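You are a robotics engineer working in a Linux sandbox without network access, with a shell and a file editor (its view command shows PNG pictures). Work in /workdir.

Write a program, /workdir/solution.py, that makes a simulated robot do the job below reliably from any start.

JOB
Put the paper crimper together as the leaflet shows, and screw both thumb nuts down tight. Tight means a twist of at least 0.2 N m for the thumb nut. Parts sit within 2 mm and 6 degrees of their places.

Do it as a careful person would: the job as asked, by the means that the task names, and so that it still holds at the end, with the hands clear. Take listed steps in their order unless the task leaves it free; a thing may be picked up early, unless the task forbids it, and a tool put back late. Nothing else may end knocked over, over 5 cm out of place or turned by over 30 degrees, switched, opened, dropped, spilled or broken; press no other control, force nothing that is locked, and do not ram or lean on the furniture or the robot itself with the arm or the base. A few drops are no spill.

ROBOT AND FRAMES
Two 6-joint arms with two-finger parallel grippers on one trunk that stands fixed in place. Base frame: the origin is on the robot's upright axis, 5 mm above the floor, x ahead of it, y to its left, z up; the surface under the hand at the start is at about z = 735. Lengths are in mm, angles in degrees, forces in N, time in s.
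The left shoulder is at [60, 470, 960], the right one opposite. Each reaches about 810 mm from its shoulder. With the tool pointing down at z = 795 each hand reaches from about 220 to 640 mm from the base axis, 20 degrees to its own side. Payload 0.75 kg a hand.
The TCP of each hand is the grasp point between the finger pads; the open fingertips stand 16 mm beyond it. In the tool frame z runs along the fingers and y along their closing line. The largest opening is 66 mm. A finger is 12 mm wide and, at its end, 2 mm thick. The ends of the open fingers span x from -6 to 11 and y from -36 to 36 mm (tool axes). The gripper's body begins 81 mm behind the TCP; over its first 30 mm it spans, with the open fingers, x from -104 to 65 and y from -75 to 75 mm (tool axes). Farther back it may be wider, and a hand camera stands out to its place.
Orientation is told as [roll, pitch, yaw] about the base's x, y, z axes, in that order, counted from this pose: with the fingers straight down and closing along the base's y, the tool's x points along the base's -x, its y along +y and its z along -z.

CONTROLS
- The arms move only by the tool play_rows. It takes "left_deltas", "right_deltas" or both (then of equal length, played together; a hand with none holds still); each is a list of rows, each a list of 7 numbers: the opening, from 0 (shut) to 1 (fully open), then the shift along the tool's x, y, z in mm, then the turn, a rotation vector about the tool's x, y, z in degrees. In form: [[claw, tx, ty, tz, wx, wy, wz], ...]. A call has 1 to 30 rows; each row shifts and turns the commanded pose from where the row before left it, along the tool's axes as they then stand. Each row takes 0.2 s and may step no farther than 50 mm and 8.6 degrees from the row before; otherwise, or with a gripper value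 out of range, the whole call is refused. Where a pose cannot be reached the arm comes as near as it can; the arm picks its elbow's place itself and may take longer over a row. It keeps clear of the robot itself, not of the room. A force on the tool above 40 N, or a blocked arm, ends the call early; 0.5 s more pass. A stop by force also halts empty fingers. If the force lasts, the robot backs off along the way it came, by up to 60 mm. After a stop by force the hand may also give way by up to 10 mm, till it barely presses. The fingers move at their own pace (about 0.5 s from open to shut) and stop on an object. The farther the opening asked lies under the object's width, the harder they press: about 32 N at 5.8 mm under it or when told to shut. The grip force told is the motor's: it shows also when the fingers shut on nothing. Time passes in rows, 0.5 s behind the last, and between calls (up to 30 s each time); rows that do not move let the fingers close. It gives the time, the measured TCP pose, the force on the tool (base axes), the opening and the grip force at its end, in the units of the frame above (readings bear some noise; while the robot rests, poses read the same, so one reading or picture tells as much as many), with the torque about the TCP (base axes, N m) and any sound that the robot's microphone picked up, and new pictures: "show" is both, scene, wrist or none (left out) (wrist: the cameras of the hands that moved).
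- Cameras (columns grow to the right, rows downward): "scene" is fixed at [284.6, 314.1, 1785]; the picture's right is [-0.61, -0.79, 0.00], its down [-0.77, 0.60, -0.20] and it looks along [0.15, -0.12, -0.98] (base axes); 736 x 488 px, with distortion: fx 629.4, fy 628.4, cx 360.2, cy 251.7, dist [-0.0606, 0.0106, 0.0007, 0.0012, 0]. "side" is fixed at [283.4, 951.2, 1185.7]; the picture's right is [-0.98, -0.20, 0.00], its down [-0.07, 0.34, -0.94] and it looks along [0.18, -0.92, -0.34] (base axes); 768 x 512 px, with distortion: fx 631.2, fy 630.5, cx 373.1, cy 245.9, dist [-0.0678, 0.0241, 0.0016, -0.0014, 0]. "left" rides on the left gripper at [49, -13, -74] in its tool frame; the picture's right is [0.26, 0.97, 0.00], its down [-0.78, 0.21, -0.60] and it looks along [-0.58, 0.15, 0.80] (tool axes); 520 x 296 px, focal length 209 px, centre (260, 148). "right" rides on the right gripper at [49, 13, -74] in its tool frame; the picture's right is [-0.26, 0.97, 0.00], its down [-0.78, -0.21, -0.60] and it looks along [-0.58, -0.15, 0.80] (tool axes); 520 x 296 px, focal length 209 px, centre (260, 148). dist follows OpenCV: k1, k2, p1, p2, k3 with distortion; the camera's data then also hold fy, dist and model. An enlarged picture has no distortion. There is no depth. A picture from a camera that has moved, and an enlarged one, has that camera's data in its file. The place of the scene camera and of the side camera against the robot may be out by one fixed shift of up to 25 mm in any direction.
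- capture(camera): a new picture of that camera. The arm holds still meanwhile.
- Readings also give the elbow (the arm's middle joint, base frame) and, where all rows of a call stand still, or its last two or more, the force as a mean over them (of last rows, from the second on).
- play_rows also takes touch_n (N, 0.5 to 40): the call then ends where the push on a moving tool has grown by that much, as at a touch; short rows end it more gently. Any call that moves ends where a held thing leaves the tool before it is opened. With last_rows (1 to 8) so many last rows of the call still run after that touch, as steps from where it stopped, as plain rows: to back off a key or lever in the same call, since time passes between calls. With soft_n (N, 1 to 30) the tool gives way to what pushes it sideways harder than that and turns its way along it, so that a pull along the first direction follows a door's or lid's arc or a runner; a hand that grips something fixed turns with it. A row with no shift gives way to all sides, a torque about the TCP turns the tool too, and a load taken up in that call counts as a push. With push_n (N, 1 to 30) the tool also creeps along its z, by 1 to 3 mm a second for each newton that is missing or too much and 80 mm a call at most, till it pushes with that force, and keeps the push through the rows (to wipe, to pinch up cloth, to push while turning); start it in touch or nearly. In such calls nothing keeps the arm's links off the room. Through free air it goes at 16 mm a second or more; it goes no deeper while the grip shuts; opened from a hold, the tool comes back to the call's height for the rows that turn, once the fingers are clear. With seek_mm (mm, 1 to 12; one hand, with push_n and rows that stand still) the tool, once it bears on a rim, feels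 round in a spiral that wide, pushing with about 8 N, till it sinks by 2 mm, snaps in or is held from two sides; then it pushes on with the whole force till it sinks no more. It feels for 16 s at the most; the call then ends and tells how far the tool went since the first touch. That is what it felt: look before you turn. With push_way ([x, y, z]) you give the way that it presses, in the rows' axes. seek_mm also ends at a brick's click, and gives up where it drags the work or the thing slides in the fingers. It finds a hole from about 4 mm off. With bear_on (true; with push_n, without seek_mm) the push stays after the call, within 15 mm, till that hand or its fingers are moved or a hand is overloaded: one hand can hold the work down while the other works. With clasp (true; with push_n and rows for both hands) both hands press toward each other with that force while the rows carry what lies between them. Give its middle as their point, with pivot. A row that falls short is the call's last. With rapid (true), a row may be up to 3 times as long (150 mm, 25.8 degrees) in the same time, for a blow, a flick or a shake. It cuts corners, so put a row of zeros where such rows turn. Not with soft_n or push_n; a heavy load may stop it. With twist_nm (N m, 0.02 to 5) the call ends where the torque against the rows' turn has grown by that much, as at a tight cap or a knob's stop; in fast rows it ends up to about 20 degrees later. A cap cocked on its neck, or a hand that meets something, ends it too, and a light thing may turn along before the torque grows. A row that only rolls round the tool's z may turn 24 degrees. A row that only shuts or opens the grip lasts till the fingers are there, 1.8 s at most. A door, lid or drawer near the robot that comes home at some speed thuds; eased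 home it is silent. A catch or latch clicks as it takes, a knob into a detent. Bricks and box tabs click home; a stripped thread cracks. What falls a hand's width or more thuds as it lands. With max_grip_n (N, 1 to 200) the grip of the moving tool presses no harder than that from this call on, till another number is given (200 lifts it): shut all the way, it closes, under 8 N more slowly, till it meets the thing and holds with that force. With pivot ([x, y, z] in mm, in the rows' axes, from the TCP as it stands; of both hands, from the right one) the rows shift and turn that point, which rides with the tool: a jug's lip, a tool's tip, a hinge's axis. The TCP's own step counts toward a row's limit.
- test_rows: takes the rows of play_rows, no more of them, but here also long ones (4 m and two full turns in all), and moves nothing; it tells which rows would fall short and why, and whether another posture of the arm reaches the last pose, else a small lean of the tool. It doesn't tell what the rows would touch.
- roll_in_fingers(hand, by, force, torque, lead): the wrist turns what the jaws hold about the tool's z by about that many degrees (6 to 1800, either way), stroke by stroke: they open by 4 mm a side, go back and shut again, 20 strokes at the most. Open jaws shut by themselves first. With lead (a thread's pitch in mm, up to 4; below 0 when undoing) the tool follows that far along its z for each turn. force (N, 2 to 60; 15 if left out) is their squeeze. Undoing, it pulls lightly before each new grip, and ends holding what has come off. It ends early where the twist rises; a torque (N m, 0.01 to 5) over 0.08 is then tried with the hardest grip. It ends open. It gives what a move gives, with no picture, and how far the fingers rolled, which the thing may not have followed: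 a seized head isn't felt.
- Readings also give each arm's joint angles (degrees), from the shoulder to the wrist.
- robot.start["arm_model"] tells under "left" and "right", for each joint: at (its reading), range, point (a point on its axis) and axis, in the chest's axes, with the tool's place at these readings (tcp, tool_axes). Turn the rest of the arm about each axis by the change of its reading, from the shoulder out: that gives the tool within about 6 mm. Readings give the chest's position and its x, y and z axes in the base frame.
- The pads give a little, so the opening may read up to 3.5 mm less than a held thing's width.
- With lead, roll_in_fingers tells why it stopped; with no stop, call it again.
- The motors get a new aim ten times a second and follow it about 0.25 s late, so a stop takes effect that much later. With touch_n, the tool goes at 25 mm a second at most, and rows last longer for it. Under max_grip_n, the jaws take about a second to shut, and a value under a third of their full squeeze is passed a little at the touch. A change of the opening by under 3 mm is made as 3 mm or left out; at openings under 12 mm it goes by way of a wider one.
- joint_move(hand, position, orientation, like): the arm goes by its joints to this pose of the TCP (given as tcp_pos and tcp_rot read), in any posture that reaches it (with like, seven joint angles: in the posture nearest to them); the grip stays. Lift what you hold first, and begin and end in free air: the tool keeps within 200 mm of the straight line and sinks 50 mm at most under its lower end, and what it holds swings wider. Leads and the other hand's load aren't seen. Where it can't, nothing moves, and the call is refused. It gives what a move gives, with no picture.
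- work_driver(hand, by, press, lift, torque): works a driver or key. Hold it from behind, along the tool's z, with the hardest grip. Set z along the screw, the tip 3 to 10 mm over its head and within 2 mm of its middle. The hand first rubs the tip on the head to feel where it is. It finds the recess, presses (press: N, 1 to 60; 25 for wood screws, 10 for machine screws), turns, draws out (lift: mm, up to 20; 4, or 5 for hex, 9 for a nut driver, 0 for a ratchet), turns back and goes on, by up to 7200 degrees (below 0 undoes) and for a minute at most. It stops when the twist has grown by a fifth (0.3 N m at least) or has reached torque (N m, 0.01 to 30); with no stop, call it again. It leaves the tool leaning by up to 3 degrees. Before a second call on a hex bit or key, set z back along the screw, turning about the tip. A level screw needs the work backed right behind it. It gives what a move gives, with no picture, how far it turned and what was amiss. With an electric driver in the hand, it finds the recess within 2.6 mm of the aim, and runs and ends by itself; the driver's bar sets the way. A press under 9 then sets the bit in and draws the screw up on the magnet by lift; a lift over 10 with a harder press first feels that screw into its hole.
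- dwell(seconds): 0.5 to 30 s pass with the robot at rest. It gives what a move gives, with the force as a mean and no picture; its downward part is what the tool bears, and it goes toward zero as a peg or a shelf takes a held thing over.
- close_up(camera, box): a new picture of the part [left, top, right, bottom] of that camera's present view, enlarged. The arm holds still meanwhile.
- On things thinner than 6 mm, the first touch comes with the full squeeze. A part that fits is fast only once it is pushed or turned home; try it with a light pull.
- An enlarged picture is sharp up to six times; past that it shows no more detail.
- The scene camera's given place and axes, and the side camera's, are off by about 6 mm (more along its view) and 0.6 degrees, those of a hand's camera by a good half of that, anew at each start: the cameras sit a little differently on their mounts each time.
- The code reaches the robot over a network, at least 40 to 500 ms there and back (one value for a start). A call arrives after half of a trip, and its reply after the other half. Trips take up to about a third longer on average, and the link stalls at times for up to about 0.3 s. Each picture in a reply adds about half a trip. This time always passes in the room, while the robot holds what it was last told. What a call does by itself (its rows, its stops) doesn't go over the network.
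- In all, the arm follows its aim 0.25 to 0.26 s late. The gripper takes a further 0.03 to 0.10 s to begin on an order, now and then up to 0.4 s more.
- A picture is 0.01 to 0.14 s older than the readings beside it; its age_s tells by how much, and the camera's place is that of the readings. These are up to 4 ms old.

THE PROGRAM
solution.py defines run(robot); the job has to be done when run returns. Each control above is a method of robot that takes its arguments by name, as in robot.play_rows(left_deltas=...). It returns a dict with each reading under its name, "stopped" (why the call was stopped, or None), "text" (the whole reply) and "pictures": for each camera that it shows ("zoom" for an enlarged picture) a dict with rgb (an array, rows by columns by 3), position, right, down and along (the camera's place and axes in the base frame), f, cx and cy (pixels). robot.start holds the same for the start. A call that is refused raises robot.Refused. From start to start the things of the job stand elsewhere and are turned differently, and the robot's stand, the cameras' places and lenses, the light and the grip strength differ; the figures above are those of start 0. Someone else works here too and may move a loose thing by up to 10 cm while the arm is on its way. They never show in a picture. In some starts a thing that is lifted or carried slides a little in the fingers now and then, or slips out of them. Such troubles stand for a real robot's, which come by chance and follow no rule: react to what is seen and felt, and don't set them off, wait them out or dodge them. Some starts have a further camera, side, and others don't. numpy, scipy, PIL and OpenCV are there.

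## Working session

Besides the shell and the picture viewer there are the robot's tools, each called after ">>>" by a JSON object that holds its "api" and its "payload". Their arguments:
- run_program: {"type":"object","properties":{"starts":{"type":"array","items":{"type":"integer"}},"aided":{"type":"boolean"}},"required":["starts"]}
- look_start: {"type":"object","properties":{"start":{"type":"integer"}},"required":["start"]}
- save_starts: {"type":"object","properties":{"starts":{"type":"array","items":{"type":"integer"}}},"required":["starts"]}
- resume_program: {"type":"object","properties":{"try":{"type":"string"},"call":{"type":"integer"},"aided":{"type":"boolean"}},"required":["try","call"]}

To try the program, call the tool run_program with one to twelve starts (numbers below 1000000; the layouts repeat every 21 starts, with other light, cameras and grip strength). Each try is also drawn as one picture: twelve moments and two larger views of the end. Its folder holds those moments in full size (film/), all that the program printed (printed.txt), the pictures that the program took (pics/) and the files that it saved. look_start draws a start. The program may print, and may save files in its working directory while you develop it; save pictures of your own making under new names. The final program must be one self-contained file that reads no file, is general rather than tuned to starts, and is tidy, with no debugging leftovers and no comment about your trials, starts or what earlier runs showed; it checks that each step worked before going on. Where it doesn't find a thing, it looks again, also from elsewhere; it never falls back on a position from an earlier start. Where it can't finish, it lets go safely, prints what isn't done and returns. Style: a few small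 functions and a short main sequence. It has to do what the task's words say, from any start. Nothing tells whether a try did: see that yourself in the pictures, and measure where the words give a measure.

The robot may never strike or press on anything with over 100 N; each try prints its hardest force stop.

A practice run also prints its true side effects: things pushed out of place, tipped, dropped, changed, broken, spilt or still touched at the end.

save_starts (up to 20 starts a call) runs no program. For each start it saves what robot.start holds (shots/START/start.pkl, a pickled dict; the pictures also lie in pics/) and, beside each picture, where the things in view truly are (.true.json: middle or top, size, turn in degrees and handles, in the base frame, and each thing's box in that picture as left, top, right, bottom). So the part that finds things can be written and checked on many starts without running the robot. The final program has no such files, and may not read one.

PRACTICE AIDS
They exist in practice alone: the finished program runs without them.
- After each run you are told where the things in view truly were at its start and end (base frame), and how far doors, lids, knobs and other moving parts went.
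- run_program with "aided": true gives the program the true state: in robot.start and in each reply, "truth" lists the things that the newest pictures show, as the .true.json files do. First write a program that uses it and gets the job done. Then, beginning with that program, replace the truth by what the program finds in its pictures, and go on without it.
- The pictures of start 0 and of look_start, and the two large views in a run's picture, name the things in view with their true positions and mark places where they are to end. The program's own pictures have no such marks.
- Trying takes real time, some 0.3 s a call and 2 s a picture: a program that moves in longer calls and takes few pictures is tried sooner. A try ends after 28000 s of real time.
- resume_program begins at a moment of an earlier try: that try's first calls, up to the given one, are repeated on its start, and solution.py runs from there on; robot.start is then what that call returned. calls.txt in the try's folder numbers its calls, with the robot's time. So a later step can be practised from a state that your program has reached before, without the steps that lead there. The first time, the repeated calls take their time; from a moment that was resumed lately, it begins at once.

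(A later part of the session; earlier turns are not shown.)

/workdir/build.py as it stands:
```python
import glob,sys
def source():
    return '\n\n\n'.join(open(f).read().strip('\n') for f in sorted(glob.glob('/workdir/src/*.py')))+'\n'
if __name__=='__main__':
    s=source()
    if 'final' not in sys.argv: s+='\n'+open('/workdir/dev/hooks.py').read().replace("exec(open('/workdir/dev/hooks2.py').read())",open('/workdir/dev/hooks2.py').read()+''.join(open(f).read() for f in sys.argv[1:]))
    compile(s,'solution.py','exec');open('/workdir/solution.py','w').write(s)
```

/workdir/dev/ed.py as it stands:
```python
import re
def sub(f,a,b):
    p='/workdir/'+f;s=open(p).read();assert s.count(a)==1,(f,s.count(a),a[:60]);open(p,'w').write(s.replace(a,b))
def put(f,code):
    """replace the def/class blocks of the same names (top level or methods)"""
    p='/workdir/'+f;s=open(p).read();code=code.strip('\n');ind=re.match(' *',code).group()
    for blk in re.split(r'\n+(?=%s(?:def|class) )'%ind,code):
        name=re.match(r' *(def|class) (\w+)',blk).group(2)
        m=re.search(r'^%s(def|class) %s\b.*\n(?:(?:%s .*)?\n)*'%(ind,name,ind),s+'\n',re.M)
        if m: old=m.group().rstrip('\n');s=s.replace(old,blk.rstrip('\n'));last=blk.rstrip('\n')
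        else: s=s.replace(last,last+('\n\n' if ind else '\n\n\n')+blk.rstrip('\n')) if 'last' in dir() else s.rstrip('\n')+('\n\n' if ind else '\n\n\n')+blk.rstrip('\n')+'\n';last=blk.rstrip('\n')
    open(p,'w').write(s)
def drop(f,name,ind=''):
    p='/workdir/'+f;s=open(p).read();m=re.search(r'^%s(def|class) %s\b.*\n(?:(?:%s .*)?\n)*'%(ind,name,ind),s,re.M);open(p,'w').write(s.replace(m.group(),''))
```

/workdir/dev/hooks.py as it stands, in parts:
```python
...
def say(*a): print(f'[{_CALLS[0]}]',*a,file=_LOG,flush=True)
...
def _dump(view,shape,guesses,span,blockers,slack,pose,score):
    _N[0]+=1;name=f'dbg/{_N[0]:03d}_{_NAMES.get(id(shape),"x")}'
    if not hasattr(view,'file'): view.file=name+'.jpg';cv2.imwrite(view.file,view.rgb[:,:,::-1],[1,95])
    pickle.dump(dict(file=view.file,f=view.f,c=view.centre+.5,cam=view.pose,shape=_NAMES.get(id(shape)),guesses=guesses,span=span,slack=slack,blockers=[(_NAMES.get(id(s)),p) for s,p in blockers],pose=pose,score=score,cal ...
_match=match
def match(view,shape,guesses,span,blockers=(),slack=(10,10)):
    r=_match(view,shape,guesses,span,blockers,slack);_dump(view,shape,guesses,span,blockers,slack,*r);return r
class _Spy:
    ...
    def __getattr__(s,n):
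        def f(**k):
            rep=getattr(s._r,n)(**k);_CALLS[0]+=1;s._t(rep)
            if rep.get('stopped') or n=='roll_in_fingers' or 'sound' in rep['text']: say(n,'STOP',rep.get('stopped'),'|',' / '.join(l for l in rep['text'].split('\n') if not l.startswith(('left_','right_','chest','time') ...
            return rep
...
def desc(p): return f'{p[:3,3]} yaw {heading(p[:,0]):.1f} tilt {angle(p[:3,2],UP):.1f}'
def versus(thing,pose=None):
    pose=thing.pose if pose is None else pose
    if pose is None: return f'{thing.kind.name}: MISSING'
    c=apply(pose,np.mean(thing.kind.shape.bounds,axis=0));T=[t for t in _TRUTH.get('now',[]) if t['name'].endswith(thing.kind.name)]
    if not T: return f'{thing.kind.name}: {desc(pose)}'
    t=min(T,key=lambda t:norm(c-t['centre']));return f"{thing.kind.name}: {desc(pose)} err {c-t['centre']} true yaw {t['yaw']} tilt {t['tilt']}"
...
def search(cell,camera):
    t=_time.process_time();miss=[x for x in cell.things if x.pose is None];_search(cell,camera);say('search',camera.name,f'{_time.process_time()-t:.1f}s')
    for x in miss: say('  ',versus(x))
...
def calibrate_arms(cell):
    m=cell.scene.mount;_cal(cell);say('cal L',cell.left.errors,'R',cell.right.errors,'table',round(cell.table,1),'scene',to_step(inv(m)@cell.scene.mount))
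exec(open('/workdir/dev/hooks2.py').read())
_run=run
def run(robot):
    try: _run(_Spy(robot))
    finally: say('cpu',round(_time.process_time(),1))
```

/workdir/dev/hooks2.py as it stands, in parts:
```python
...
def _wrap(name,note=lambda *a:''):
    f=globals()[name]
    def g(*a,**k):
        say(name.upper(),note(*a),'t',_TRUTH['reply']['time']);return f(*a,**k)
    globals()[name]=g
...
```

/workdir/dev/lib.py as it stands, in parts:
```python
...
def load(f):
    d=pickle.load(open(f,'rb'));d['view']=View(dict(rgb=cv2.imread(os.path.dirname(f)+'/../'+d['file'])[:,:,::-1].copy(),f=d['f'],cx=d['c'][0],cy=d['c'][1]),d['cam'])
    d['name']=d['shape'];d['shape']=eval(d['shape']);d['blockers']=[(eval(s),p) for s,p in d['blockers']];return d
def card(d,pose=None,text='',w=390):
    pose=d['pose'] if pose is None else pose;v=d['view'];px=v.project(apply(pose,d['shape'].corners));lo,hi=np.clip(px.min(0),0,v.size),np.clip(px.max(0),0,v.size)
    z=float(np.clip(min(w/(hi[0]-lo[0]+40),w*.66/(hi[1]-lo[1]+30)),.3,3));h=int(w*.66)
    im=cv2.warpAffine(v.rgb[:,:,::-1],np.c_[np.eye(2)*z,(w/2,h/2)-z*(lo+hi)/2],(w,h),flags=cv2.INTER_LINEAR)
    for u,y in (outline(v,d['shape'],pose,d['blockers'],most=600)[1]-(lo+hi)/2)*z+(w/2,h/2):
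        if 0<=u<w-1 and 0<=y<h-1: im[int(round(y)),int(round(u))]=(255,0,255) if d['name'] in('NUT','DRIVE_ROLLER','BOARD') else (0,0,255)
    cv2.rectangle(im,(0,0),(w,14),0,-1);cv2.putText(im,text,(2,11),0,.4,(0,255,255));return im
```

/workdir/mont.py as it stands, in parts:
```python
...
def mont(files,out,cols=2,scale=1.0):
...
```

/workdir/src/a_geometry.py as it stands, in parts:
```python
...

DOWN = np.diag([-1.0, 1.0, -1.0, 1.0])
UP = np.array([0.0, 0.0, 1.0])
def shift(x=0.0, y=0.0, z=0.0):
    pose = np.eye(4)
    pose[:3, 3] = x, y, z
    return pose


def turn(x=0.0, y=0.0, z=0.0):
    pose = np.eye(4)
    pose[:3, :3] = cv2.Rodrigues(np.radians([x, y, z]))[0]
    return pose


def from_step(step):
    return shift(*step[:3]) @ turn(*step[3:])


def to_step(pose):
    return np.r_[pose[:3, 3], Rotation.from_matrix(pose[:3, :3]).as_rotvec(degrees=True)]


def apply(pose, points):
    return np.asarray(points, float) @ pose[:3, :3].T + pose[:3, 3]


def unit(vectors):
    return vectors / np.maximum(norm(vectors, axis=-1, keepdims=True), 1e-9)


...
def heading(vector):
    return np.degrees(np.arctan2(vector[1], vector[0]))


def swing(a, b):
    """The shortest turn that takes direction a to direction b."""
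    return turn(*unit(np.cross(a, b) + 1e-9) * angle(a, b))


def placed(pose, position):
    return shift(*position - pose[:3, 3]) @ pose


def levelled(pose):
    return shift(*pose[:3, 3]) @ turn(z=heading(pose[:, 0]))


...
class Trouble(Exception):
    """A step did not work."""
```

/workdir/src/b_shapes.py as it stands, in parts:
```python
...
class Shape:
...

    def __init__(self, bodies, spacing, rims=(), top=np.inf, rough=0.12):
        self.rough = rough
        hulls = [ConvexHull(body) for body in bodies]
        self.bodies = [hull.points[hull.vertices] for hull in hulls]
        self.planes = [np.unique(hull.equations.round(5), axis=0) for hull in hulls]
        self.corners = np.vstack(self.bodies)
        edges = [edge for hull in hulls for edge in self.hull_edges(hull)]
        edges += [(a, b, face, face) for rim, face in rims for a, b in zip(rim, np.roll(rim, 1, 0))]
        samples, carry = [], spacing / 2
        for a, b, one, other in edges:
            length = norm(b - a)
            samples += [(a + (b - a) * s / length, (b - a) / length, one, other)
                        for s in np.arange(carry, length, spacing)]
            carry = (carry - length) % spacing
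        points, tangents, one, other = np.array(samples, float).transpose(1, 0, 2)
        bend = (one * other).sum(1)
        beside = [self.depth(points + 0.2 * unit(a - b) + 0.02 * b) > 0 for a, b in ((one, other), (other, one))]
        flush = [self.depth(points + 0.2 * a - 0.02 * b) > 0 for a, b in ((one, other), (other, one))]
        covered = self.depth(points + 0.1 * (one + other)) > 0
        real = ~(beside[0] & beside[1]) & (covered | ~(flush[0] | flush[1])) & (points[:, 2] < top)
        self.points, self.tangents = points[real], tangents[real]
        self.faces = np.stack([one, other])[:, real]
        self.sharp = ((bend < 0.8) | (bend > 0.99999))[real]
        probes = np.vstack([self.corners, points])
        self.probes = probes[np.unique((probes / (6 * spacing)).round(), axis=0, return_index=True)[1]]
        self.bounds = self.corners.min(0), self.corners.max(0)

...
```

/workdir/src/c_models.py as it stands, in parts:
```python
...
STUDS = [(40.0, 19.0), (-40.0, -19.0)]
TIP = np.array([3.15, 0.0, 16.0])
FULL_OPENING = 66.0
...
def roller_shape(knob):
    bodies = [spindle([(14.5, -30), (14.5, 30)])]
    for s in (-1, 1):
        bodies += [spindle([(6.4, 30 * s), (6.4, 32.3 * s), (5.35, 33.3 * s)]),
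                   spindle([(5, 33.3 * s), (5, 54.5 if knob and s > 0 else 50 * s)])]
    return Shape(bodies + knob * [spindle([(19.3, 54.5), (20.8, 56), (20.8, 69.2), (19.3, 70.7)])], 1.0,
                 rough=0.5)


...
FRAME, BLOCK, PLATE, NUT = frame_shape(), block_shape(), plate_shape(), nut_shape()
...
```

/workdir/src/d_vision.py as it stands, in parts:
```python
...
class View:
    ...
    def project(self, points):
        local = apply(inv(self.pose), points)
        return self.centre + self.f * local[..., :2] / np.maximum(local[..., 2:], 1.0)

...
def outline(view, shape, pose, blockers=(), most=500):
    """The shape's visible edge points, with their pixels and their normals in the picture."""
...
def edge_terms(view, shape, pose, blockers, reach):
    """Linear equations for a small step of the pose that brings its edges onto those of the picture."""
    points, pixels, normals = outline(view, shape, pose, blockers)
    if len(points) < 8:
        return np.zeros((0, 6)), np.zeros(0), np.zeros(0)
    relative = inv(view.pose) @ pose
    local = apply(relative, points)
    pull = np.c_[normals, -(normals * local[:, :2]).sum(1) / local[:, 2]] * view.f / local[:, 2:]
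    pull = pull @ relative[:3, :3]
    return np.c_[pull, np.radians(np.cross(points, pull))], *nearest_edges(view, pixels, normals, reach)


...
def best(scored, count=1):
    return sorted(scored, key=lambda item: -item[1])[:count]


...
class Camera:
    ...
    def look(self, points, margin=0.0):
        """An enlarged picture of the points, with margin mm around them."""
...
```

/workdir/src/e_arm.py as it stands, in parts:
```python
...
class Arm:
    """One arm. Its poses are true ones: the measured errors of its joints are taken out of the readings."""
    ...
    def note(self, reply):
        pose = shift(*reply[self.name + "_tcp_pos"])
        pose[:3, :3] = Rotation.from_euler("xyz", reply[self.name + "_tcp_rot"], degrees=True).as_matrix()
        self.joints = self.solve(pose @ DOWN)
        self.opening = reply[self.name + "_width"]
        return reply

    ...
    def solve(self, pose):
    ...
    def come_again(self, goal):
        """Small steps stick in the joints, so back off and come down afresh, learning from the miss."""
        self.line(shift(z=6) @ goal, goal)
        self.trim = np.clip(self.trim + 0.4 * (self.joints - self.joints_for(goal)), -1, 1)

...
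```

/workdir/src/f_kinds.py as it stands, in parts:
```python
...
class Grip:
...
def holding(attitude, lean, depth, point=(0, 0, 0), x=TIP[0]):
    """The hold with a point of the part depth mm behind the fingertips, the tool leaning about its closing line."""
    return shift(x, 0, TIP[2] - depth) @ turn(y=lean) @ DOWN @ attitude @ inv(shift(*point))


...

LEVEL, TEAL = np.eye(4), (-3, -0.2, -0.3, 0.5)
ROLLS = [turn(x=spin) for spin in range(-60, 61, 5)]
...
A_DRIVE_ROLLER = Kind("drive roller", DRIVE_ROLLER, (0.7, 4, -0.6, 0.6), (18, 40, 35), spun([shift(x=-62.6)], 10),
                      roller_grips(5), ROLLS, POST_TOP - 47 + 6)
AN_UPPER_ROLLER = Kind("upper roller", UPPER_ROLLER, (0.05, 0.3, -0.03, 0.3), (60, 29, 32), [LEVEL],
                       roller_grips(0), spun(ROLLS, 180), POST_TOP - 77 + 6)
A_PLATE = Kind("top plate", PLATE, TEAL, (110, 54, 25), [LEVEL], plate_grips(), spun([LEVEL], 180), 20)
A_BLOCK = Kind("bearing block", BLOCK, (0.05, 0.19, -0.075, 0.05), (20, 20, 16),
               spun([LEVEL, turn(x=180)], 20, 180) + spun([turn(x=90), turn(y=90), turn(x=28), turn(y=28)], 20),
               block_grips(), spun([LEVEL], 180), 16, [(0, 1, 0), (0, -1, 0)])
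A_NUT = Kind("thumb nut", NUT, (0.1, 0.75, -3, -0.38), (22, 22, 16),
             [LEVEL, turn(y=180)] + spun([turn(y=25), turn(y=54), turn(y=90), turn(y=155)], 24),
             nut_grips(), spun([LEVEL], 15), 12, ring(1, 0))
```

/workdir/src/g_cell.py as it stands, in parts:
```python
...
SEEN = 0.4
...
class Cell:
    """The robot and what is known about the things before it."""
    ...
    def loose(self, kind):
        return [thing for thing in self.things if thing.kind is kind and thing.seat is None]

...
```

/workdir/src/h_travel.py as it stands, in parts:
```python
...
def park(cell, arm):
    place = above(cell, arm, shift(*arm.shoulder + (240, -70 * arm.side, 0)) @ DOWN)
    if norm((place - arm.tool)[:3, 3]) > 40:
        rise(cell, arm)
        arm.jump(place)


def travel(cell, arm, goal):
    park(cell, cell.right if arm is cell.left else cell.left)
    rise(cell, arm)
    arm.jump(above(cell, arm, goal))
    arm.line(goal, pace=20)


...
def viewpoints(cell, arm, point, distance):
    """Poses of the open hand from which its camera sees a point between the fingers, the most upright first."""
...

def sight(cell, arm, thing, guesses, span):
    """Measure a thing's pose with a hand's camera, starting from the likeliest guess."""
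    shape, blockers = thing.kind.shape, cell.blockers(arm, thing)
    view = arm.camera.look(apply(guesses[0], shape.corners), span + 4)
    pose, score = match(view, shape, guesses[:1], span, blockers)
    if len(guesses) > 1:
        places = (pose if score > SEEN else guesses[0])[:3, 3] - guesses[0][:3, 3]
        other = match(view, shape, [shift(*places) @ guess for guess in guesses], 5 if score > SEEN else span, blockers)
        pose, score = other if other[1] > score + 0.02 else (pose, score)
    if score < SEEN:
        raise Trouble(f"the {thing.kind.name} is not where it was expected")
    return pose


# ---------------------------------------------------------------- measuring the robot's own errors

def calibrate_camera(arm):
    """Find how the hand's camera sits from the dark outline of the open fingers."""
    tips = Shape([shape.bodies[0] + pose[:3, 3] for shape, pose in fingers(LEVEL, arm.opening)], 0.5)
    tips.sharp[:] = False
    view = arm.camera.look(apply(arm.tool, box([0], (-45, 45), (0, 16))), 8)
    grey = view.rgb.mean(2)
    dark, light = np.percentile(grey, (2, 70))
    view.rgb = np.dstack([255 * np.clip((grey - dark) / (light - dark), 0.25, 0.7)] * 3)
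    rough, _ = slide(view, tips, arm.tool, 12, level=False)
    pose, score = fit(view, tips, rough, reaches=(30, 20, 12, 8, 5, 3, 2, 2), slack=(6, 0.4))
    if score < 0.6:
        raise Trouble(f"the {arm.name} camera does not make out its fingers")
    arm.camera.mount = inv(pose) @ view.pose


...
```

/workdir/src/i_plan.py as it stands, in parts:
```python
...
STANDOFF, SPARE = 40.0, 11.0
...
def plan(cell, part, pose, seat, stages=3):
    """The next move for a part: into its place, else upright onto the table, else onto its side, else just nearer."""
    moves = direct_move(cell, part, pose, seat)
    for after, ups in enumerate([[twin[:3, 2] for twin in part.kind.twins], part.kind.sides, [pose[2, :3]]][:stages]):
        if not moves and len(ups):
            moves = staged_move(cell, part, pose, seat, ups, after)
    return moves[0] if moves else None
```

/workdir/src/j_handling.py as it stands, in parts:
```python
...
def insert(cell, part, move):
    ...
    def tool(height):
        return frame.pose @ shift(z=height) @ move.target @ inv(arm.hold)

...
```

View /workdir/v/a.png

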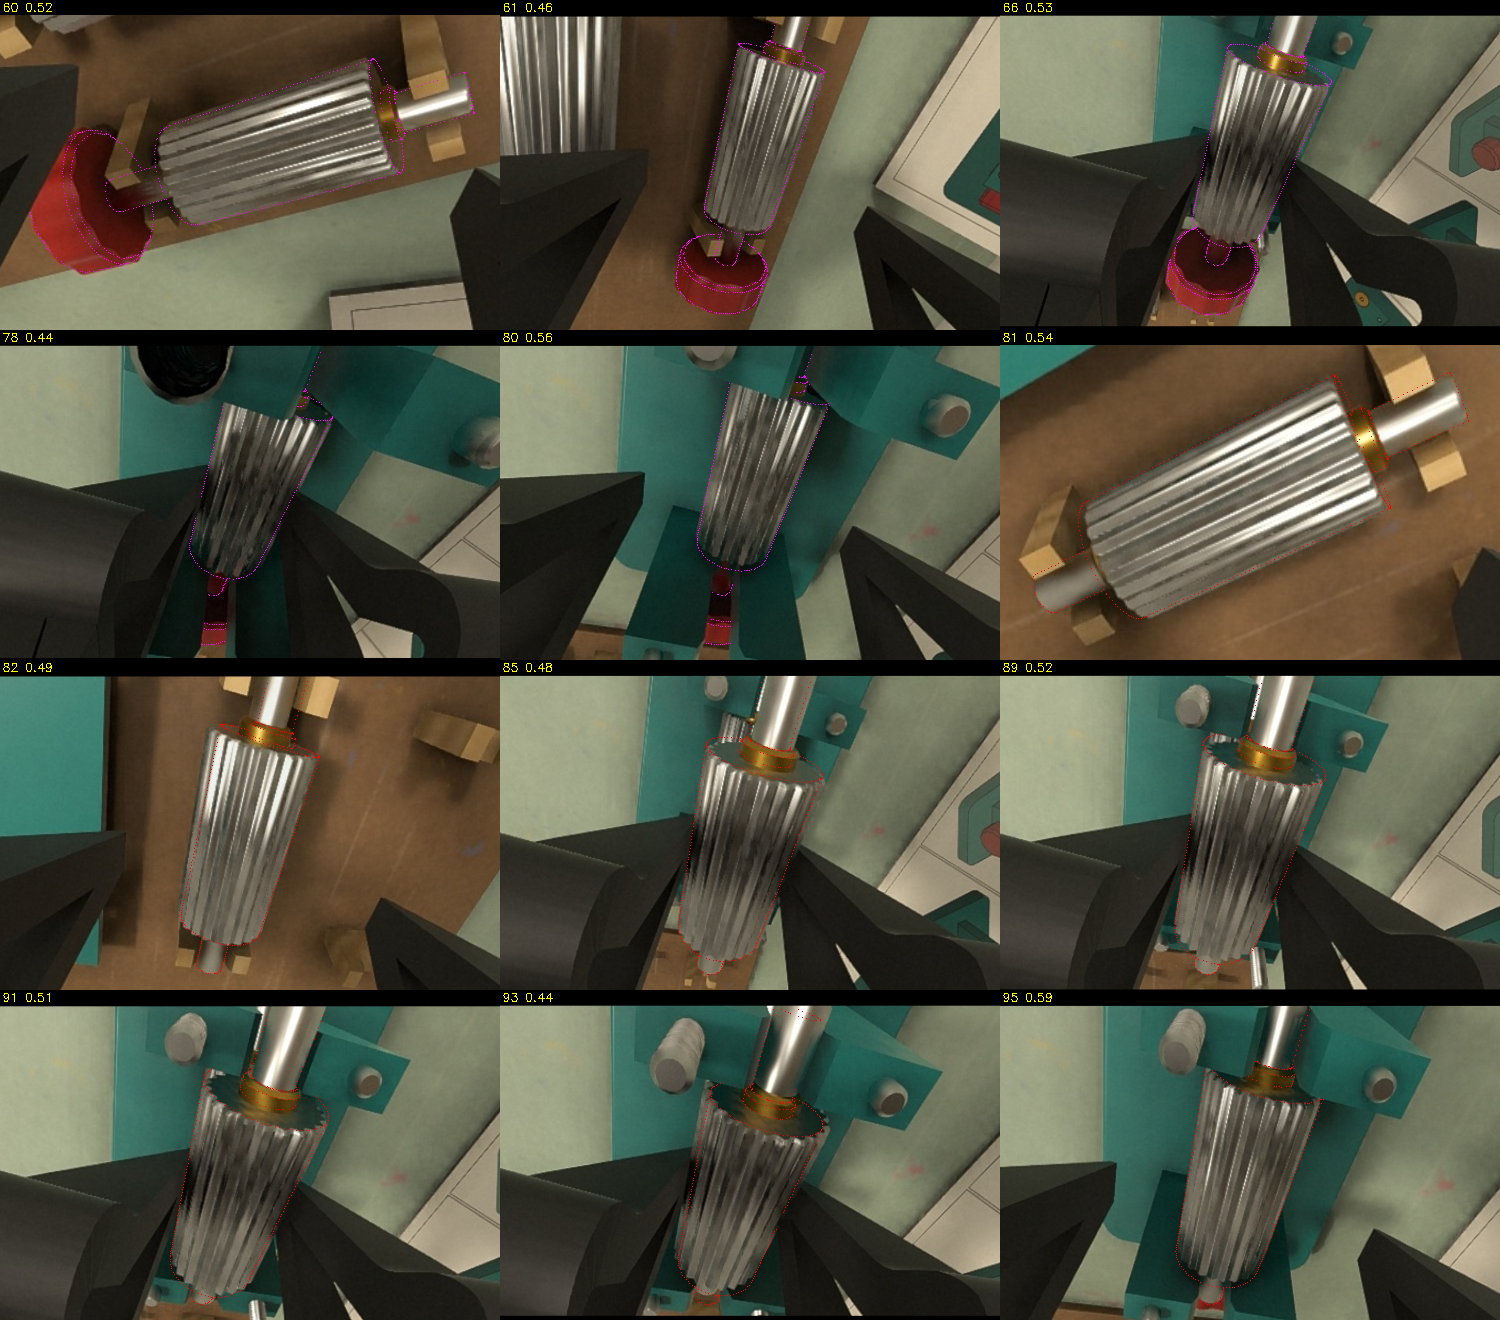

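```bash
cd /workdir && cat > /tmp/e.py <<'EOF'
import sys;sys.path.insert(0,'/workdir/dev')
from ed import *
f='src/d_vision.py'
put(f,'''
def fit(view, shape, guess, blockers=(), reaches=(12, 8, 5, 3, 2, 2), slack=(10, 10), plane=LEVEL):
    """Refine a pose that may be off by slack (mm, degrees). Gives it with the share of its edges found.

    Reflections would lead the fit of a shiny shape astray, so that one only moves in the given plane.
    """
    pose, score = guess, 0.0
    freedom = np.repeat(slack, 3) * ((1, 1, 0.001, 0.001, 0.001, 1) if shape.shiny else 1)
    scaled = np.kron(np.eye(2), (inv(plane) @ guess)[:3, :3]) / freedom[:, None]
    prior = scaled.T @ scaled
    grain = max(1.0, shape.rough * view.f / norm((guess - view.pose)[:3, 3]))
    for reach in np.add(reaches, 2 * grain - 2):
        slope, offset, weight = edge_terms(view, shape, pose, blockers, reach)
        if len(offset) < 20:
            return guess, 0.0
        step, drift = np.zeros(6), to_step(inv(guess) @ pose)
        for spread in reach * np.array([0.8, 0.5, 0.35, 0.25, 0.25]):
            trust = weight / (1 + ((offset - slope @ step) / spread) ** 2) ** 2 / (2 * reach) ** 2
            step = np.linalg.solve(slope.T * trust @ slope + prior, slope.T * trust @ offset - prior @ drift)
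        pose = pose @ from_step(step)
        score = np.mean(weight * np.exp(-((offset - slope @ step) / grain) ** 2 / 2))
    return pose, score
def slide(view, shape, pose, span, blockers=(), plane=LEVEL):
    """Shift a pose in a plane, by span mm at most, to where its edges match best."""
    points, pixels, normals = outline(view, shape, pose, blockers, most=120)
    if len(points) < 8:
        return pose, 0.0
    axes = plane[:3, :2].T
    rates = np.stack([view.project(apply(pose, points) + axis) - pixels for axis in axes], axis=1)
    scale = norm(rates, axis=2).mean(0).max()
    line = np.linspace(-span, span, 2 * int(min(span * scale / 2.5, 20)) + 3)
    moves = np.array(list(product(line, line)))
    contrast = view.contrast(pixels[:, None] + moves @ rates, normals, 1.6 if span * scale < 60 else 3.0, shape.shiny)
    likeness = (contrast / (contrast + 0.08)).mean(0)
    return shift(*moves[likeness.argmax()] @ axes) @ pose, likeness.max()
def match(view, shape, guesses, span, blockers=(), slack=(10, 10), plane=LEVEL):
    """The best fit from several rough poses."""
    rough = best((slide(view, shape, guess, span, blockers, plane) for guess in guesses), 3 + len(guesses) // 12)
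    return best(fit(view, shape, pose, blockers, (16, 12, 8, 5, 3, 2, 2), slack, plane) for pose, _ in rough)[0]
def nearest_edges(view, pixels, normals, reach, shiny):
    """For each pixel, the offset along its normal to the likeliest edge, and that edge's weight."""
    blur = 0.8 if reach < 8 else 1.6
    offsets = np.linspace(-reach - 1, reach + 1, 2 * int((reach + 1) / (0.6 * blur)) + 1)
    profile = view.contrast(pixels[:, None] + offsets[:, None] * normals[:, None], normals, blur, shiny)
    before, peak, after = profile[:, :-2], profile[:, 1:-1], profile[:, 2:]
    weight = peak ** 2 / (peak ** 2 + 0.05 ** 2) * ((peak >= before) & (peak > after))
    top = np.arange(len(pixels)), (weight * peak ** 0.3 * np.exp(-(offsets[1:-1] / reach) ** 2)).argmax(1)
    beside = (after - before)[top] / (2 * (2 * peak - before - after)[top] + 1e-9)
    return offsets[1:-1][top[1]] + np.clip(beside, -0.5, 0.5) * (offsets[1] - offsets[0]), weight[top]
''')
sub(f,"*nearest_edges(view, pixels, normals, reach)","*nearest_edges(view, pixels, normals, reach, shape.shiny)")
put(f,'''
    def contrast(self, pixels, normals, blur, shiny):
        """The relative change of colour across the normals at rows of pixels; on shiny things, mostly of hue."""
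        if (blur, shiny) not in self.slopes:
            smooth = cv2.GaussianBlur(self.rgb.astype(np.float32), (0, 0), blur)
            if shiny:
                grey = smooth.mean(2, keepdims=True) + 12
                smooth = 30 * ((smooth + 12) / grey) ** 2 * grey ** 0.3
            level = cv2.GaussianBlur(smooth, (0, 0), 4 * blur + 4) + 25
            self.slopes[blur, shiny] = [cv2.Sobel(smooth, -1, *order) * (0.3 * (blur + 0.5)) / level
                                        for order in ((1, 0), (0, 1))]
        gx, gy = (cv2.remap(g, pixels.astype(np.float32), None, cv2.INTER_LINEAR) for g in self.slopes[blur, shiny])
        nx, ny = normals.T[:, :, None, None].astype(np.float32)
        return np.maximum(norm(gx * nx + gy * ny, axis=-1) - norm(gx * ny - gy * nx, axis=-1), 0)
''')
sub('src/a_geometry.py','DOWN = np.diag([-1.0, 1.0, -1.0, 1.0])','LEVEL, DOWN = np.eye(4), np.diag([-1.0, 1.0, -1.0, 1.0])')
sub('src/f_kinds.py','LEVEL, TEAL = np.eye(4), (-3, -0.2, -0.3, 0.5)','TEAL = (-3, -0.2, -0.3, 0.5)')
sub('src/b_shapes.py','rough=0.12):\n        self.rough = rough','rough=0.12, shiny=False):\n        self.rough, self.shiny = rough, shiny')
sub('src/c_models.py','rough=0.5)','rough=0.5, shiny=True)')
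sub('src/h_travel.py','12, level=False)','12, plane=view.pose)')
put('src/h_travel.py','''
def sight(cell, arm, thing, guesses, span):
    """Measure a thing's pose with a hand's camera, starting from the likeliest guess."""
    shape, blockers = thing.kind.shape, cell.blockers(arm, thing)
    plane = arm.tool @ turn(x=90) if thing is arm.load else LEVEL
    view = arm.camera.look(apply(guesses[0], shape.corners), span + 4)
    pose, score = match(view, shape, guesses[:1], span, blockers, plane=plane)
    if len(guesses) > 1:
        move, span = (shift(*(pose - guesses[0])[:3, 3]), 5) if score > SEEN else (LEVEL, span)
        other = match(view, shape, [move @ guess for guess in guesses[1:]], span, blockers, plane=plane)
        pose, score = other if other[1] > score + 0.02 else (pose, score)
    if score < SEEN:
        raise Trouble(f"the {thing.kind.name} is not where it was expected")
    return pose
''')
sub('dev/hooks.py','''def match(view,shape,guesses,span,blockers=(),slack=(10,10)):
    r=_match(view,shape,guesses,span,blockers,slack);_dump(view,shape,guesses,span,blockers,slack,*r);return r''','''def match(view,shape,guesses,span,blockers=(),slack=(10,10),plane=LEVEL):
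    r=_match(view,shape,guesses,span,blockers,slack,plane);_dump(view,shape,guesses,span,blockers,(slack,plane),*r);return r''')
sub('dev/hooks.py',"or 'sound' in rep['text']","or 'sound' in rep['text'] or 'out of reach' in rep['text']")
EOF
python /tmp/e.py && cat > dev/roll.py <<'EOF'
from lib import *
D={int(os.path.basename(f)[:3]):load(f) for f in sorted(glob.glob('/workdir/runs/016_start0/dbg/*ROLLER.pkl'))}
st=pickle.load(open('/workdir/shots/0/start.pkl','rb'))
class R0: start=st
mount=Arm(R0,'left').camera.mount
R={};ims=[]
for n,d in D.items():
    if n<60: continue
    g=d['guesses'][0];tool=d['cam']@inv(mount);plane=LEVEL
    if n in(60,61,62,81,82,83): g=levelled(g);g[2,3]=765.7
    elif n not in(80,95):
        plane=tool@turn(x=90);k=63 if n<80 else 89;h=inv(D[k]['cam']@inv(mount))@D[k]['pose'];h=shift(*h[:3,3])@swing(h[:3,0],h[:3,0]*(1,0,1))@placed(h,np.zeros(3));g=tool@shift(1.5,0,1)@h
    p,s=match(d['view'],d['shape'],[g],d['span'],d['blockers'],plane=plane);h=inv(tool)@p;print(n,round(s,2),(p if plane is LEVEL else h)[:3,3],round(heading(p[:,0]) if plane is LEVEL else np.degrees(h[2,0]),1))
    if n in(60,61,66,78,80,81,82,85,89,93,95,91): ims.append(card(d,p,f'{n} {s:.2f}',500))
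mont(ims,'/workdir/v/a.png',3)
EOF
python dev/roll.py
```

```text
60 0.51 [562.95  76.85 765.7 ] -90.1
61 0.42 [562.53  74.89 765.7 ] -89.0
62 0.5 [562.08  75.3  765.7 ] -89.5
63 0.6 [ 9.69  1.31 11.18] 1.2
64 0.61 [9.8  1.31 9.83] 2.2
66 0.6 [10.45  1.31  7.39] 4.0
68 0.58 [10.47  1.31  7.16] 4.1
70 0.58 [10.6   1.31  6.99] 5.2
72 0.57 [ 9.59  1.31 10.  ] 2.8
74 0.57 [ 9.48  1.31 11.26] 1.6
76 0.54 [9.47 1.31 9.67] 3.8
78 0.61 [12.98  1.31  8.03] 3.5
80 0.5 [558.72 288.02 781.31] -95.5
81 0.56 [495.44  74.36 765.7 ] -88.8
82 0.51 [495.35  74.91 765.7 ] -89.2
83 0.53 [495.53  75.32 765.7 ] -89.1
84 0.44 [2.97 2.25 9.86] 1.7
85 0.5 [ 2.36  2.25 12.1 ] -2.9
87 0.45 [2.68 2.25 9.85] 1.9
89 0.45 [3.17 2.25 9.75] 0.9
91 0.48 [ 2.68  2.25 10.98] 5.5
93 0.44 [ 1.15  2.25 10.65] 3.8
95 0.54 [559.62 287.33 810.68] -93.2
```

View /workdir/v/a.png

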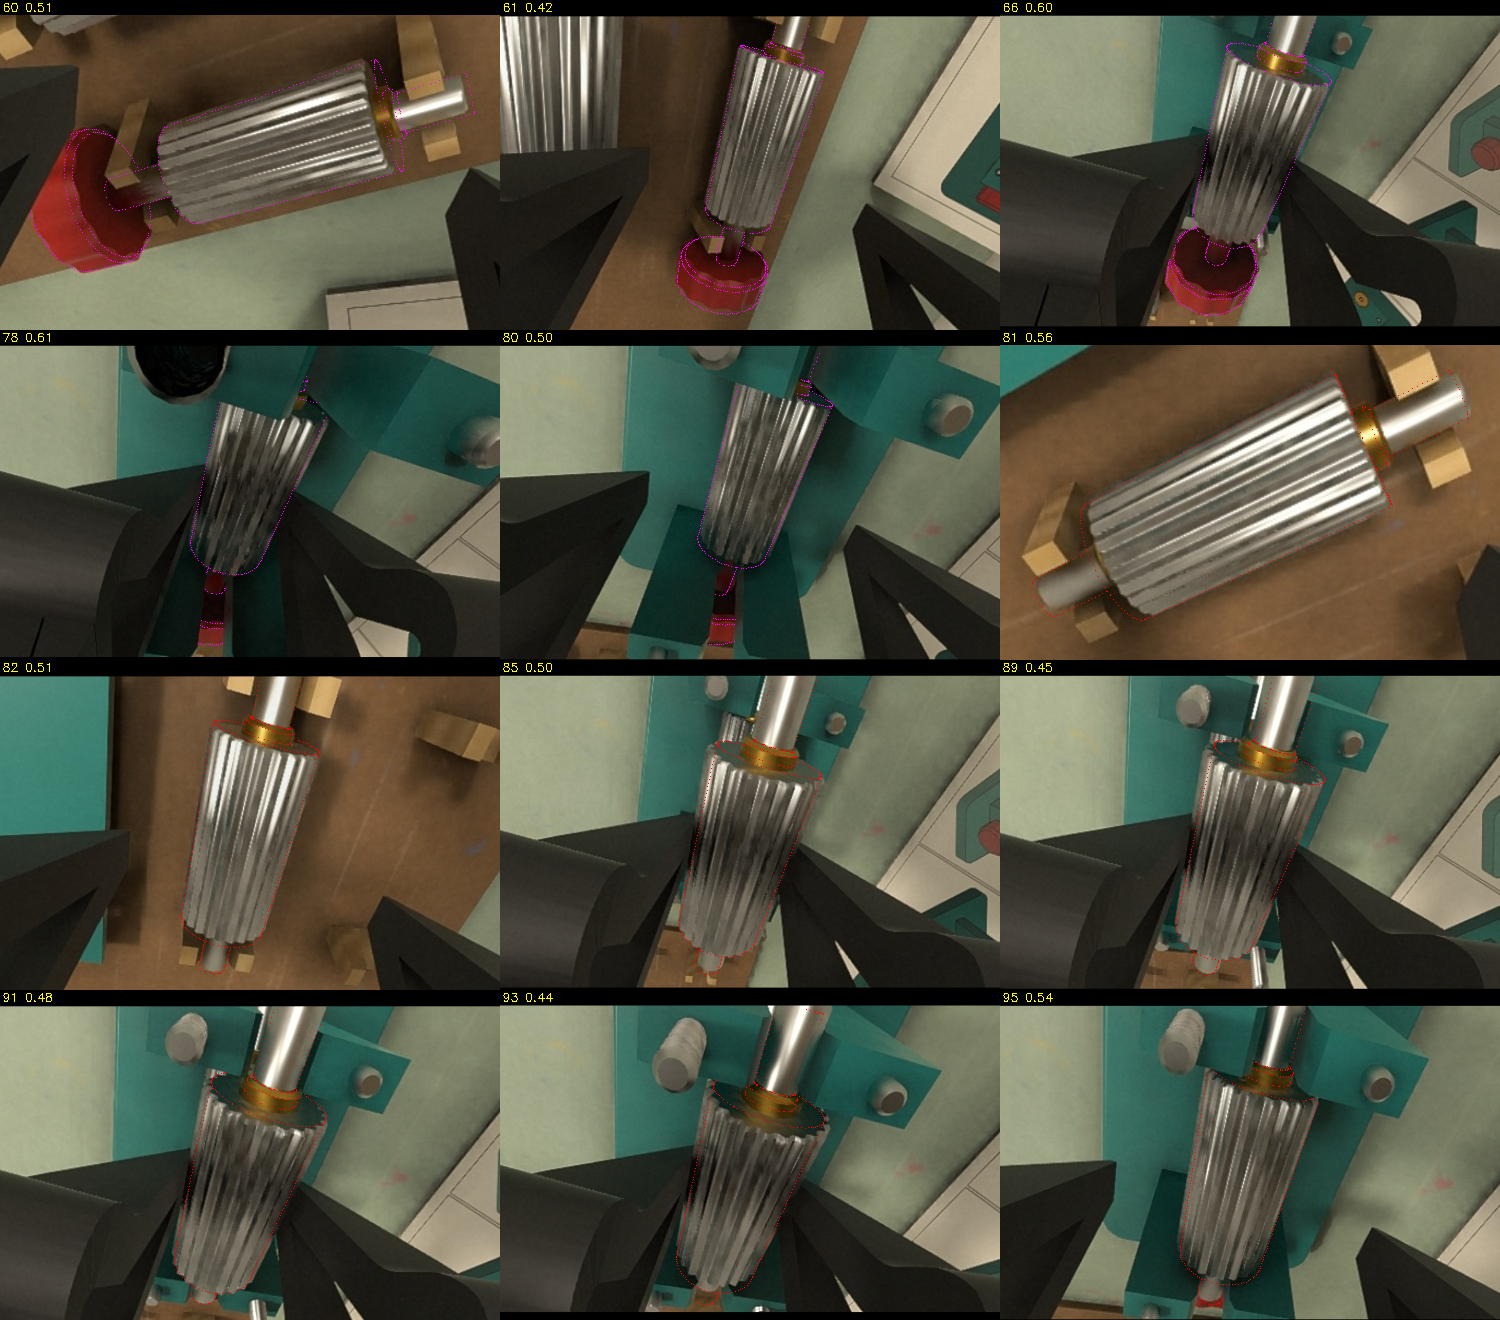

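```bash
cd /workdir && cat > src/j_handling.py <<'EOF'
# ---------------------------------------------------------------- taking and placing parts

def examine(cell, thing):
    """Measure how a loose thing lies, with the hand's camera that gets the best view of it."""
    kind, middle = thing.kind, apply(thing.pose, np.mean(thing.kind.shape.bounds, axis=0))
    views = [((arm, tool), -tool[2, 2] + 0.15 * (arm is cell.left)) for arm in cell.arms
             for tool in islice(viewpoints(cell, arm, middle, 230 if thing is cell.frame else 170), 1)]
    if not views:
        raise Trouble(f"the {kind.name} is out of reach")
    (arm, tool), _ = best(views)[0]
    travel(cell, arm, tool)
    others = [placed(rest, middle) for rest in kind.rests if len(kind.sides)]
    thing.pose = sight(cell, arm, thing, [thing.pose] + others, 20)


def check_hold(cell, arm, span=2):
    """Measure how the part sits in the fingers, in which it may have slid or tipped."""
    guesses = [arm.tool @ shift(*TIP) @ turn(y=tip) @ shift(*-TIP) @ arm.hold for tip in (0, -10, 10, -22, 22)]
    arm.hold = inv(arm.tool) @ sight(cell, arm, arm.load, guesses, span)


def settle(arm, goal, within):
    """Bring the tool to a goal, as closely as its joints allow."""
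    arm.line(goal, pace=8)
    for _ in range(5):
        if norm((goal - arm.tool)[:3, 3] * (1, 1, 0.7)) > within:
            arm.come_again(goal)


def take_hold(cell, thing, arm, grip):
    travel(cell, arm, thing.pose @ inv(grip.hold) @ shift(z=-STANDOFF))
    thing.pose = sight(cell, arm, thing, [thing.pose], 10)
    arm.grip(grip.width + SPARE)
    settle(arm, thing.pose @ inv(grip.hold) @ shift(z=-STANDOFF / 2), 2.5)
    thing.pose = sight(cell, arm, thing, [thing.pose], 3)
    settle(arm, thing.pose @ inv(grip.hold), 1.3)
    arm.grip(0)
    if abs(arm.opening - grip.width + 1.5) > 4:
        raise Trouble(f"the fingers missed the {thing.kind.name}")
    miss = to_step(inv(arm.tool) @ thing.pose @ inv(grip.hold))
    return from_step(miss * (1, 0, 1, 0, 1, 0)) @ grip.hold


def pick(cell, part, move):
    arm = move.arm
    arm.hold, arm.load, part.pose = take_hold(cell, part, arm, move.grip), part, None
    arm.line(shift(z=50) @ arm.tool, pace=8)
    check_hold(cell, arm, 5)


def release(arm):
    if arm.load:
        arm.load.pose, arm.load = arm.tool @ arm.hold, None
    arm.grip(arm.opening + 9)
    arm.line(arm.tool @ shift(z=-STANDOFF / 2), pace=8)
    arm.grip(FULL_OPENING)


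def set_down(cell, part, move):
    arm = move.arm
    travel(cell, arm, shift(z=25) @ move.target @ inv(arm.hold))
    check_hold(cell, arm, 5)
    arm.line(shift(z=-1) @ move.target @ inv(arm.hold), pace=4)
    release(arm)


def slide_frame(cell, move):
    """Slide the frame over the table by a post of its left upright."""
    arm, frame = cell.left, cell.frame
    examine(cell, frame)
    grip = Grip(holding(turn(z=-90), 0, 0, (-40, -16, 60)), 12, 0, False)
    arm.line(frame.pose @ inv(grip.hold) @ shift(z=-80))
    take_hold(cell, frame, arm, grip)
    arm.line(shift(*move) @ arm.tool, pace=4)
    frame.pose = shift(*move) @ frame.pose
    release(arm)
    examine(cell, frame)


def insert(cell, part, move):
    arm, frame, entry = move.arm, cell.frame, part.kind.entry
    bottom = entry - 4 if part.kind is A_NUT else 2

    def tool(height):
        return frame.pose @ shift(z=height) @ move.target @ inv(arm.hold)

    def offset(span):
        check_hold(cell, arm, min(span, 5))
        frame.pose = sight(cell, arm, frame, [frame.pose], span)
        return (inv(frame.pose) @ arm.tool @ arm.hold - move.target)[:3, 3]

    travel(cell, arm, tool(entry + 22))
    offset(15)
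    for _ in range(6):
        arm.line(tool(entry + 9))
        offset(3)
        settle(arm, tool(entry + 2), 0.8)
        for height, goal in [(height, tool(height)) for height in [*np.arange(entry - 5, bottom + 3, -10), bottom]]:
            arm.line(goal, pace=3)
            left = offset(2)[2]
            if left > height + 3:
                break
        if left < bottom + 5:
            if part.kind is A_NUT:
                screw(cell, arm, part, move.target)
            release(arm)
            part.pose = sight(cell, arm, part, [frame.pose @ move.target], 2)
            part.seat = move.target
            return
    raise Trouble(f"the {part.kind.name} does not go in")


def screw(cell, arm, nut, seat):
    raise KeyError
EOF
cat > src/z_main.py <<'EOF'
STEPS = [(A_DRIVE_ROLLER, shift(z=47)), (AN_UPPER_ROLLER, shift(z=77)), (A_BLOCK, shift(40, 0, 90)),
         (A_BLOCK, shift(-40, 0, 90)), (A_PLATE, shift(z=102))] + [(A_NUT, shift(*stud, 114)) for stud in STUDS]


def survey(cell):
    for arm in cell.arms:
        park(cell, arm)
    for thing in cell.things:
        if thing.seat is None and thing not in (cell.frame, cell.board, cell.leaflet):
            thing.pose = None
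    search(cell, cell.scene)


def recover(cell):
    for arm in cell.arms:
        if arm.load and arm.opening > 8:
            raise KeyError("holding")
        if arm.claw < 1:
            release(arm)
    survey(cell)


def run(robot):
    cell = Cell(robot)
    for arm in cell.arms[::-1]:
        park(cell, arm)
        calibrate_camera(arm)
    search(cell, cell.scene)
    calibrate_arms(cell)
    for thing in cell.things:
        thing.pose = None
    survey(cell)
    far = (apply(cell.frame.pose, (*STUDS[0], 0)) - cell.left.shoulder)[:2]
    if norm(far) > 585:
        slide_frame(cell, unit(far) * 550 - far)
    for kind, seat in STEPS:
        for _ in range(6):
            try:
                part = [part for part in cell.loose(kind) if part.pose is not None][0]
                examine(cell, part)
                move = plan(cell, part, part.pose, seat)
                pick(cell, part, move)
                (insert if move.final else set_down)(cell, part, move)
                if move.final:
                    break
            except Trouble as trouble:
                print(trouble)
                recover(cell)
    park(cell, cell.left)
EOF
cat >> dev/hooks2.py <<'EOF'
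_wrap('slide_frame',lambda c,m:m);_wrap('recover',lambda c:sys.exc_info()[1])
def checkpoint(cell):
    idx=lambda t:None if t is None else cell.things.index(t)
    pickle.dump(dict(table=cell.table,scene=cell.scene.mount,plain={c.name:c.plain for c in (cell.scene,cell.left.camera,cell.right.camera)},start={k:cell.robot.start[k] for k in('arm_model','chest position')},things=[(t.pose,t.seat) for t in cell.things],
      arms=[(a.errors,a.trim,a.claw,a.command,a.camera.mount,idx(a.load),a.hold) for a in cell.arms],reply={k:v for k,v in _TRUTH['reply'].items() if k!='pictures'}),open(f'state_{_CALLS[0]}.pkl','wb'));say('CHECKPOINT')
def restore(robot,f):
    s=pickle.load(open(f,'rb'));robot.start={**s['reply'],**robot.start,**s['start'],'pictures':s['plain']};_TRUTH['reply']=robot.start;c=Cell(robot);c.table=s['table'];c.scene.mount=s['scene']
    for t,(p,q) in zip(c.things,s['things']): t.pose,t.seat=p,q
    for a,v in zip(c.arms,s['arms']): a.errors,a.trim,a.claw,a.command,a.camera.mount,k,a.hold=v;a.load=None if k is None else c.things[k]
    return c
_insert=insert
def insert(c,p,m):
    if p.kind is A_NUT: checkpoint(c)
    return _insert(c,p,m)
EOF
cat > /tmp/x.py <<'EOF'
def screw(cell,arm,nut,seat):
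    checkpoint(cell)
    for k in range(3):
        r=arm.note(cell.robot.roll_in_fingers(hand='left',by=720,lead=1.0,torque=0.3));say(r['text']);say(versus(nut,arm.tool@arm.hold),'tool in frame',desc(inv(cell.frame.pose)@arm.tool))
        v=arm.camera.look(apply(cell.frame.pose@seat,NUT.corners),20);cv2.imwrite(f'nut{k}.png',v.rgb[:,:,::-1])
    raise SystemExit
_ch=check_hold
def check_hold(cell,arm,span=2):
    _ch(cell,arm,span)
    if arm.load.kind.shape.shiny:
        say('     hold',arm.hold[:3,3],round(np.degrees(arm.hold[2,0]),1));p=arm.tool@arm.hold;v=arm.camera.look(apply(p,[31*np.sign(arm.hold[0,0]),0,0]),13);_dump(v,arm.load.kind.shape,[p],0,[],((10,10),arm.tool@turn(x=90)),p,0)
EOF
sed -i 's/sys._getframe(5).f_code.co_name/sys._getframe(4).f_code.co_name+"<"+getattr(sys._getframe(4).f_back,"f_code").co_name/' dev/hooks.py
python - <<'EOF'
import sys;sys.path.insert(0,'/workdir/dev')
from ed import *
sub('dev/hooks.py',"    finally: say(","    except BaseException:\n        import traceback;say(traceback.format_exc()[-900:]);print('CRASH',repr(sys.exc_info()[1]))\n    finally: say(")
EOF
python build.py /tmp/x.py
```

```text
(no output)
```

>>> {"api": "run_program", "payload": {"starts": [0,5,16,11], "aided": true}}

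```text
start 0: the program ran to its end; ended at 493 s after 369 calls; force stops 0; side effects: crimp bar is still touched; picture: runs/017_start0/film.png
truly, at the start (base frame, mm): crimper frame middle [562.0, 288.0, 794.0], turned -94.0 degrees; drive roller middle [565.0, 66.0, 767.0], turned 87.0 degrees; upper roller middle [500.0, 76.0, 767.0], turned -84.0 degrees; bearing block middle [497.0, -111.0, 751.0], turned -7.0 degrees; bearing block middle [472.0, -69.0, 751.0], turned -72.0 degrees; top plate middle [432.0, 70.0, 759.0], turned -90.0 degrees; thumb nut middle [315.0, 104.0, 743.0], turned -107.0 degrees; thumb nut middle [344.0, -187.0, 743.0], turned -148.0 degrees; crimper parts board middle [506.0, 6.0, 755.0], turned -90.0 degrees; crimper leaflet middle [793.0, 250.0, 868.0], turned -97.0 degrees
truly, at the end (base frame, mm): crimper frame middle [562.0, 288.0, 794.0], turned -94.0 degrees; drive roller middle [561.0, 278.0, 782.0], turned 176.0 degrees; upper roller middle [562.0, 288.0, 811.0], turned 176.0 degrees; bearing block middle [565.0, 328.0, 824.0], turned 86.0 degrees; bearing block middle [559.0, 249.0, 824.0], turned -94.0 degrees; top plate middle [562.0, 289.0, 877.0], turned -94.0 degrees; thumb nut middle [315.0, 104.0, 743.0], turned -107.0 degrees; thumb nut middle [344.0, -187.0, 743.0], turned -148.0 degrees; crimper leaflet middle [793.0, 250.0, 868.0], turned -97.0 degrees; crimper parts board middle [507.0, 6.0, 755.0], turned -90.0 degrees
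the bearing block is not where it was expected
the frame is not where it was expected
CRASH KeyError('holding')

start 5: the program ran to its end; ended at 82 s after 63 calls; force stops 0; side effects: none; picture: runs/017_start5/film.png
truly, at the start (base frame, mm): crimper frame middle [455.0, 252.0, 795.0], turned -67.0 degrees; drive roller middle [562.0, 43.0, 768.0], turned 97.0 degrees; upper roller middle [496.0, 43.0, 768.0], turned -78.0 degrees; bearing block middle [509.0, -235.0, 744.0], turned 153.0 degrees; bearing block middle [302.0, -220.0, 744.0], turned -154.0 degrees; top plate middle [430.0, 28.0, 760.0], turned -81.0 degrees; thumb nut middle [565.0, -117.0, 752.0], turned 110.0 degrees; thumb nut middle [502.0, -95.0, 752.0], turned -179.0 degrees; crimper parts board middle [512.0, -25.0, 755.0], turned -81.0 degrees; crimper leaflet middle [770.0, 225.0, 869.0], turned -90.0 degrees
truly, at the end (base frame, mm): crimper frame middle [455.0, 252.0, 795.0], turned -67.0 degrees; drive roller middle [562.0, 43.0, 768.0], turned 97.0 degrees; upper roller middle [496.0, 43.0, 768.0], turned -78.0 degrees; bearing block middle [509.0, -235.0, 744.0], turned 153.0 degrees; bearing block middle [302.0, -220.0, 744.0], turned -154.0 degrees; top plate middle [430.0, 28.0, 760.0], turned -81.0 degrees; thumb nut middle [565.0, -117.0, 752.0], turned 110.0 degrees; thumb nut middle [502.0, -95.0, 752.0], turned -179.0 degrees; crimper leaflet middle [770.0, 225.0, 869.0], turned -90.0 degrees
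CRASH Trouble('the left arm stopped: out of reach')

start 16: the program ran to its end; ended at 820 s after 468 calls; force stops 0; side effects: crimp bar is still touched; picture: runs/017_start16/film.png
truly, at the start (base frame, mm): crimper frame middle [530.0, 115.0, 801.0], turned -86.0 degrees; drive roller middle [618.0, -70.0, 774.0], turned 84.0 degrees; upper roller middle [553.0, -58.0, 774.0], turned -92.0 degrees; bearing block middle [637.0, -307.0, 750.0], turned 136.0 degrees; bearing block middle [302.0, -144.0, 750.0], turned 150.0 degrees; top plate middle [485.0, -60.0, 766.0], turned -92.0 degrees; thumb nut middle [282.0, 45.0, 750.0], turned 28.0 degrees; thumb nut middle [453.0, -267.0, 753.0], turned 8.0 degrees; crimper parts board middle [556.0, -128.0, 762.0], turned -92.0 degrees
truly, at the end (base frame, mm): crimper frame middle [485.0, 160.0, 801.0], turned -87.0 degrees; drive roller middle [485.0, 149.0, 789.0], turned -177.0 degrees; upper roller middle [484.0, 159.0, 819.0], turned -177.0 degrees; bearing block middle [483.0, 199.0, 832.0], turned -87.0 degrees; bearing block middle [486.0, 119.0, 832.0], turned -87.0 degrees; top plate middle [484.0, 160.0, 886.0], turned -87.0 degrees; thumb nut middle [282.0, 45.0, 750.0], turned 28.0 degrees; thumb nut middle [453.0, -268.0, 753.0], turned 7.0 degrees; crimper leaflet middle [792.0, 134.0, 875.0], turned -92.0 degrees; crimper parts board middle [553.0, -128.0, 762.0], turned -92.0 degrees
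the frame is not where it was expected
CRASH KeyError('holding')

start 11: the program ran to its end; ended at 208 s after 156 calls; force stops 0; side effects: none; picture: runs/017_start11/film.png
truly, at the start (base frame, mm): crimper frame middle [495.0, 152.0, 802.0], turned -100.0 degrees; drive roller middle [553.0, -32.0, 775.0], turned 93.0 degrees; upper roller middle [487.0, -25.0, 775.0], turned -86.0 degrees; bearing block middle [331.0, -281.0, 751.0], turned 177.0 degrees; bearing block middle [579.0, -155.0, 759.0], turned -170.0 degrees; top plate middle [420.0, -35.0, 767.0], turned -86.0 degrees; thumb nut middle [474.0, -160.0, 759.0], turned 97.0 degrees; thumb nut middle [555.0, -211.0, 759.0], turned -56.0 degrees; crimper parts board middle [497.0, -95.0, 762.0], turned -86.0 degrees
truly, at the end (base frame, mm): crimper frame middle [495.0, 152.0, 802.0], turned -100.0 degrees; drive roller middle [312.0, -40.0, 760.0], turned 165.0 degrees; upper roller middle [487.0, -26.0, 775.0], turned 4.0 degrees; bearing block middle [331.0, -281.0, 751.0], turned 177.0 degrees; bearing block middle [578.0, -155.0, 759.0], turned -169.0 degrees; top plate middle [419.0, -35.0, 767.0], turned -86.0 degrees; thumb nut middle [473.0, -160.0, 759.0], turned 97.0 degrees; thumb nut middle [555.0, -211.0, 759.0], turned -55.0 degrees
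the drive roller is not where it was expected
CRASH IndexError('list index out of range')
```

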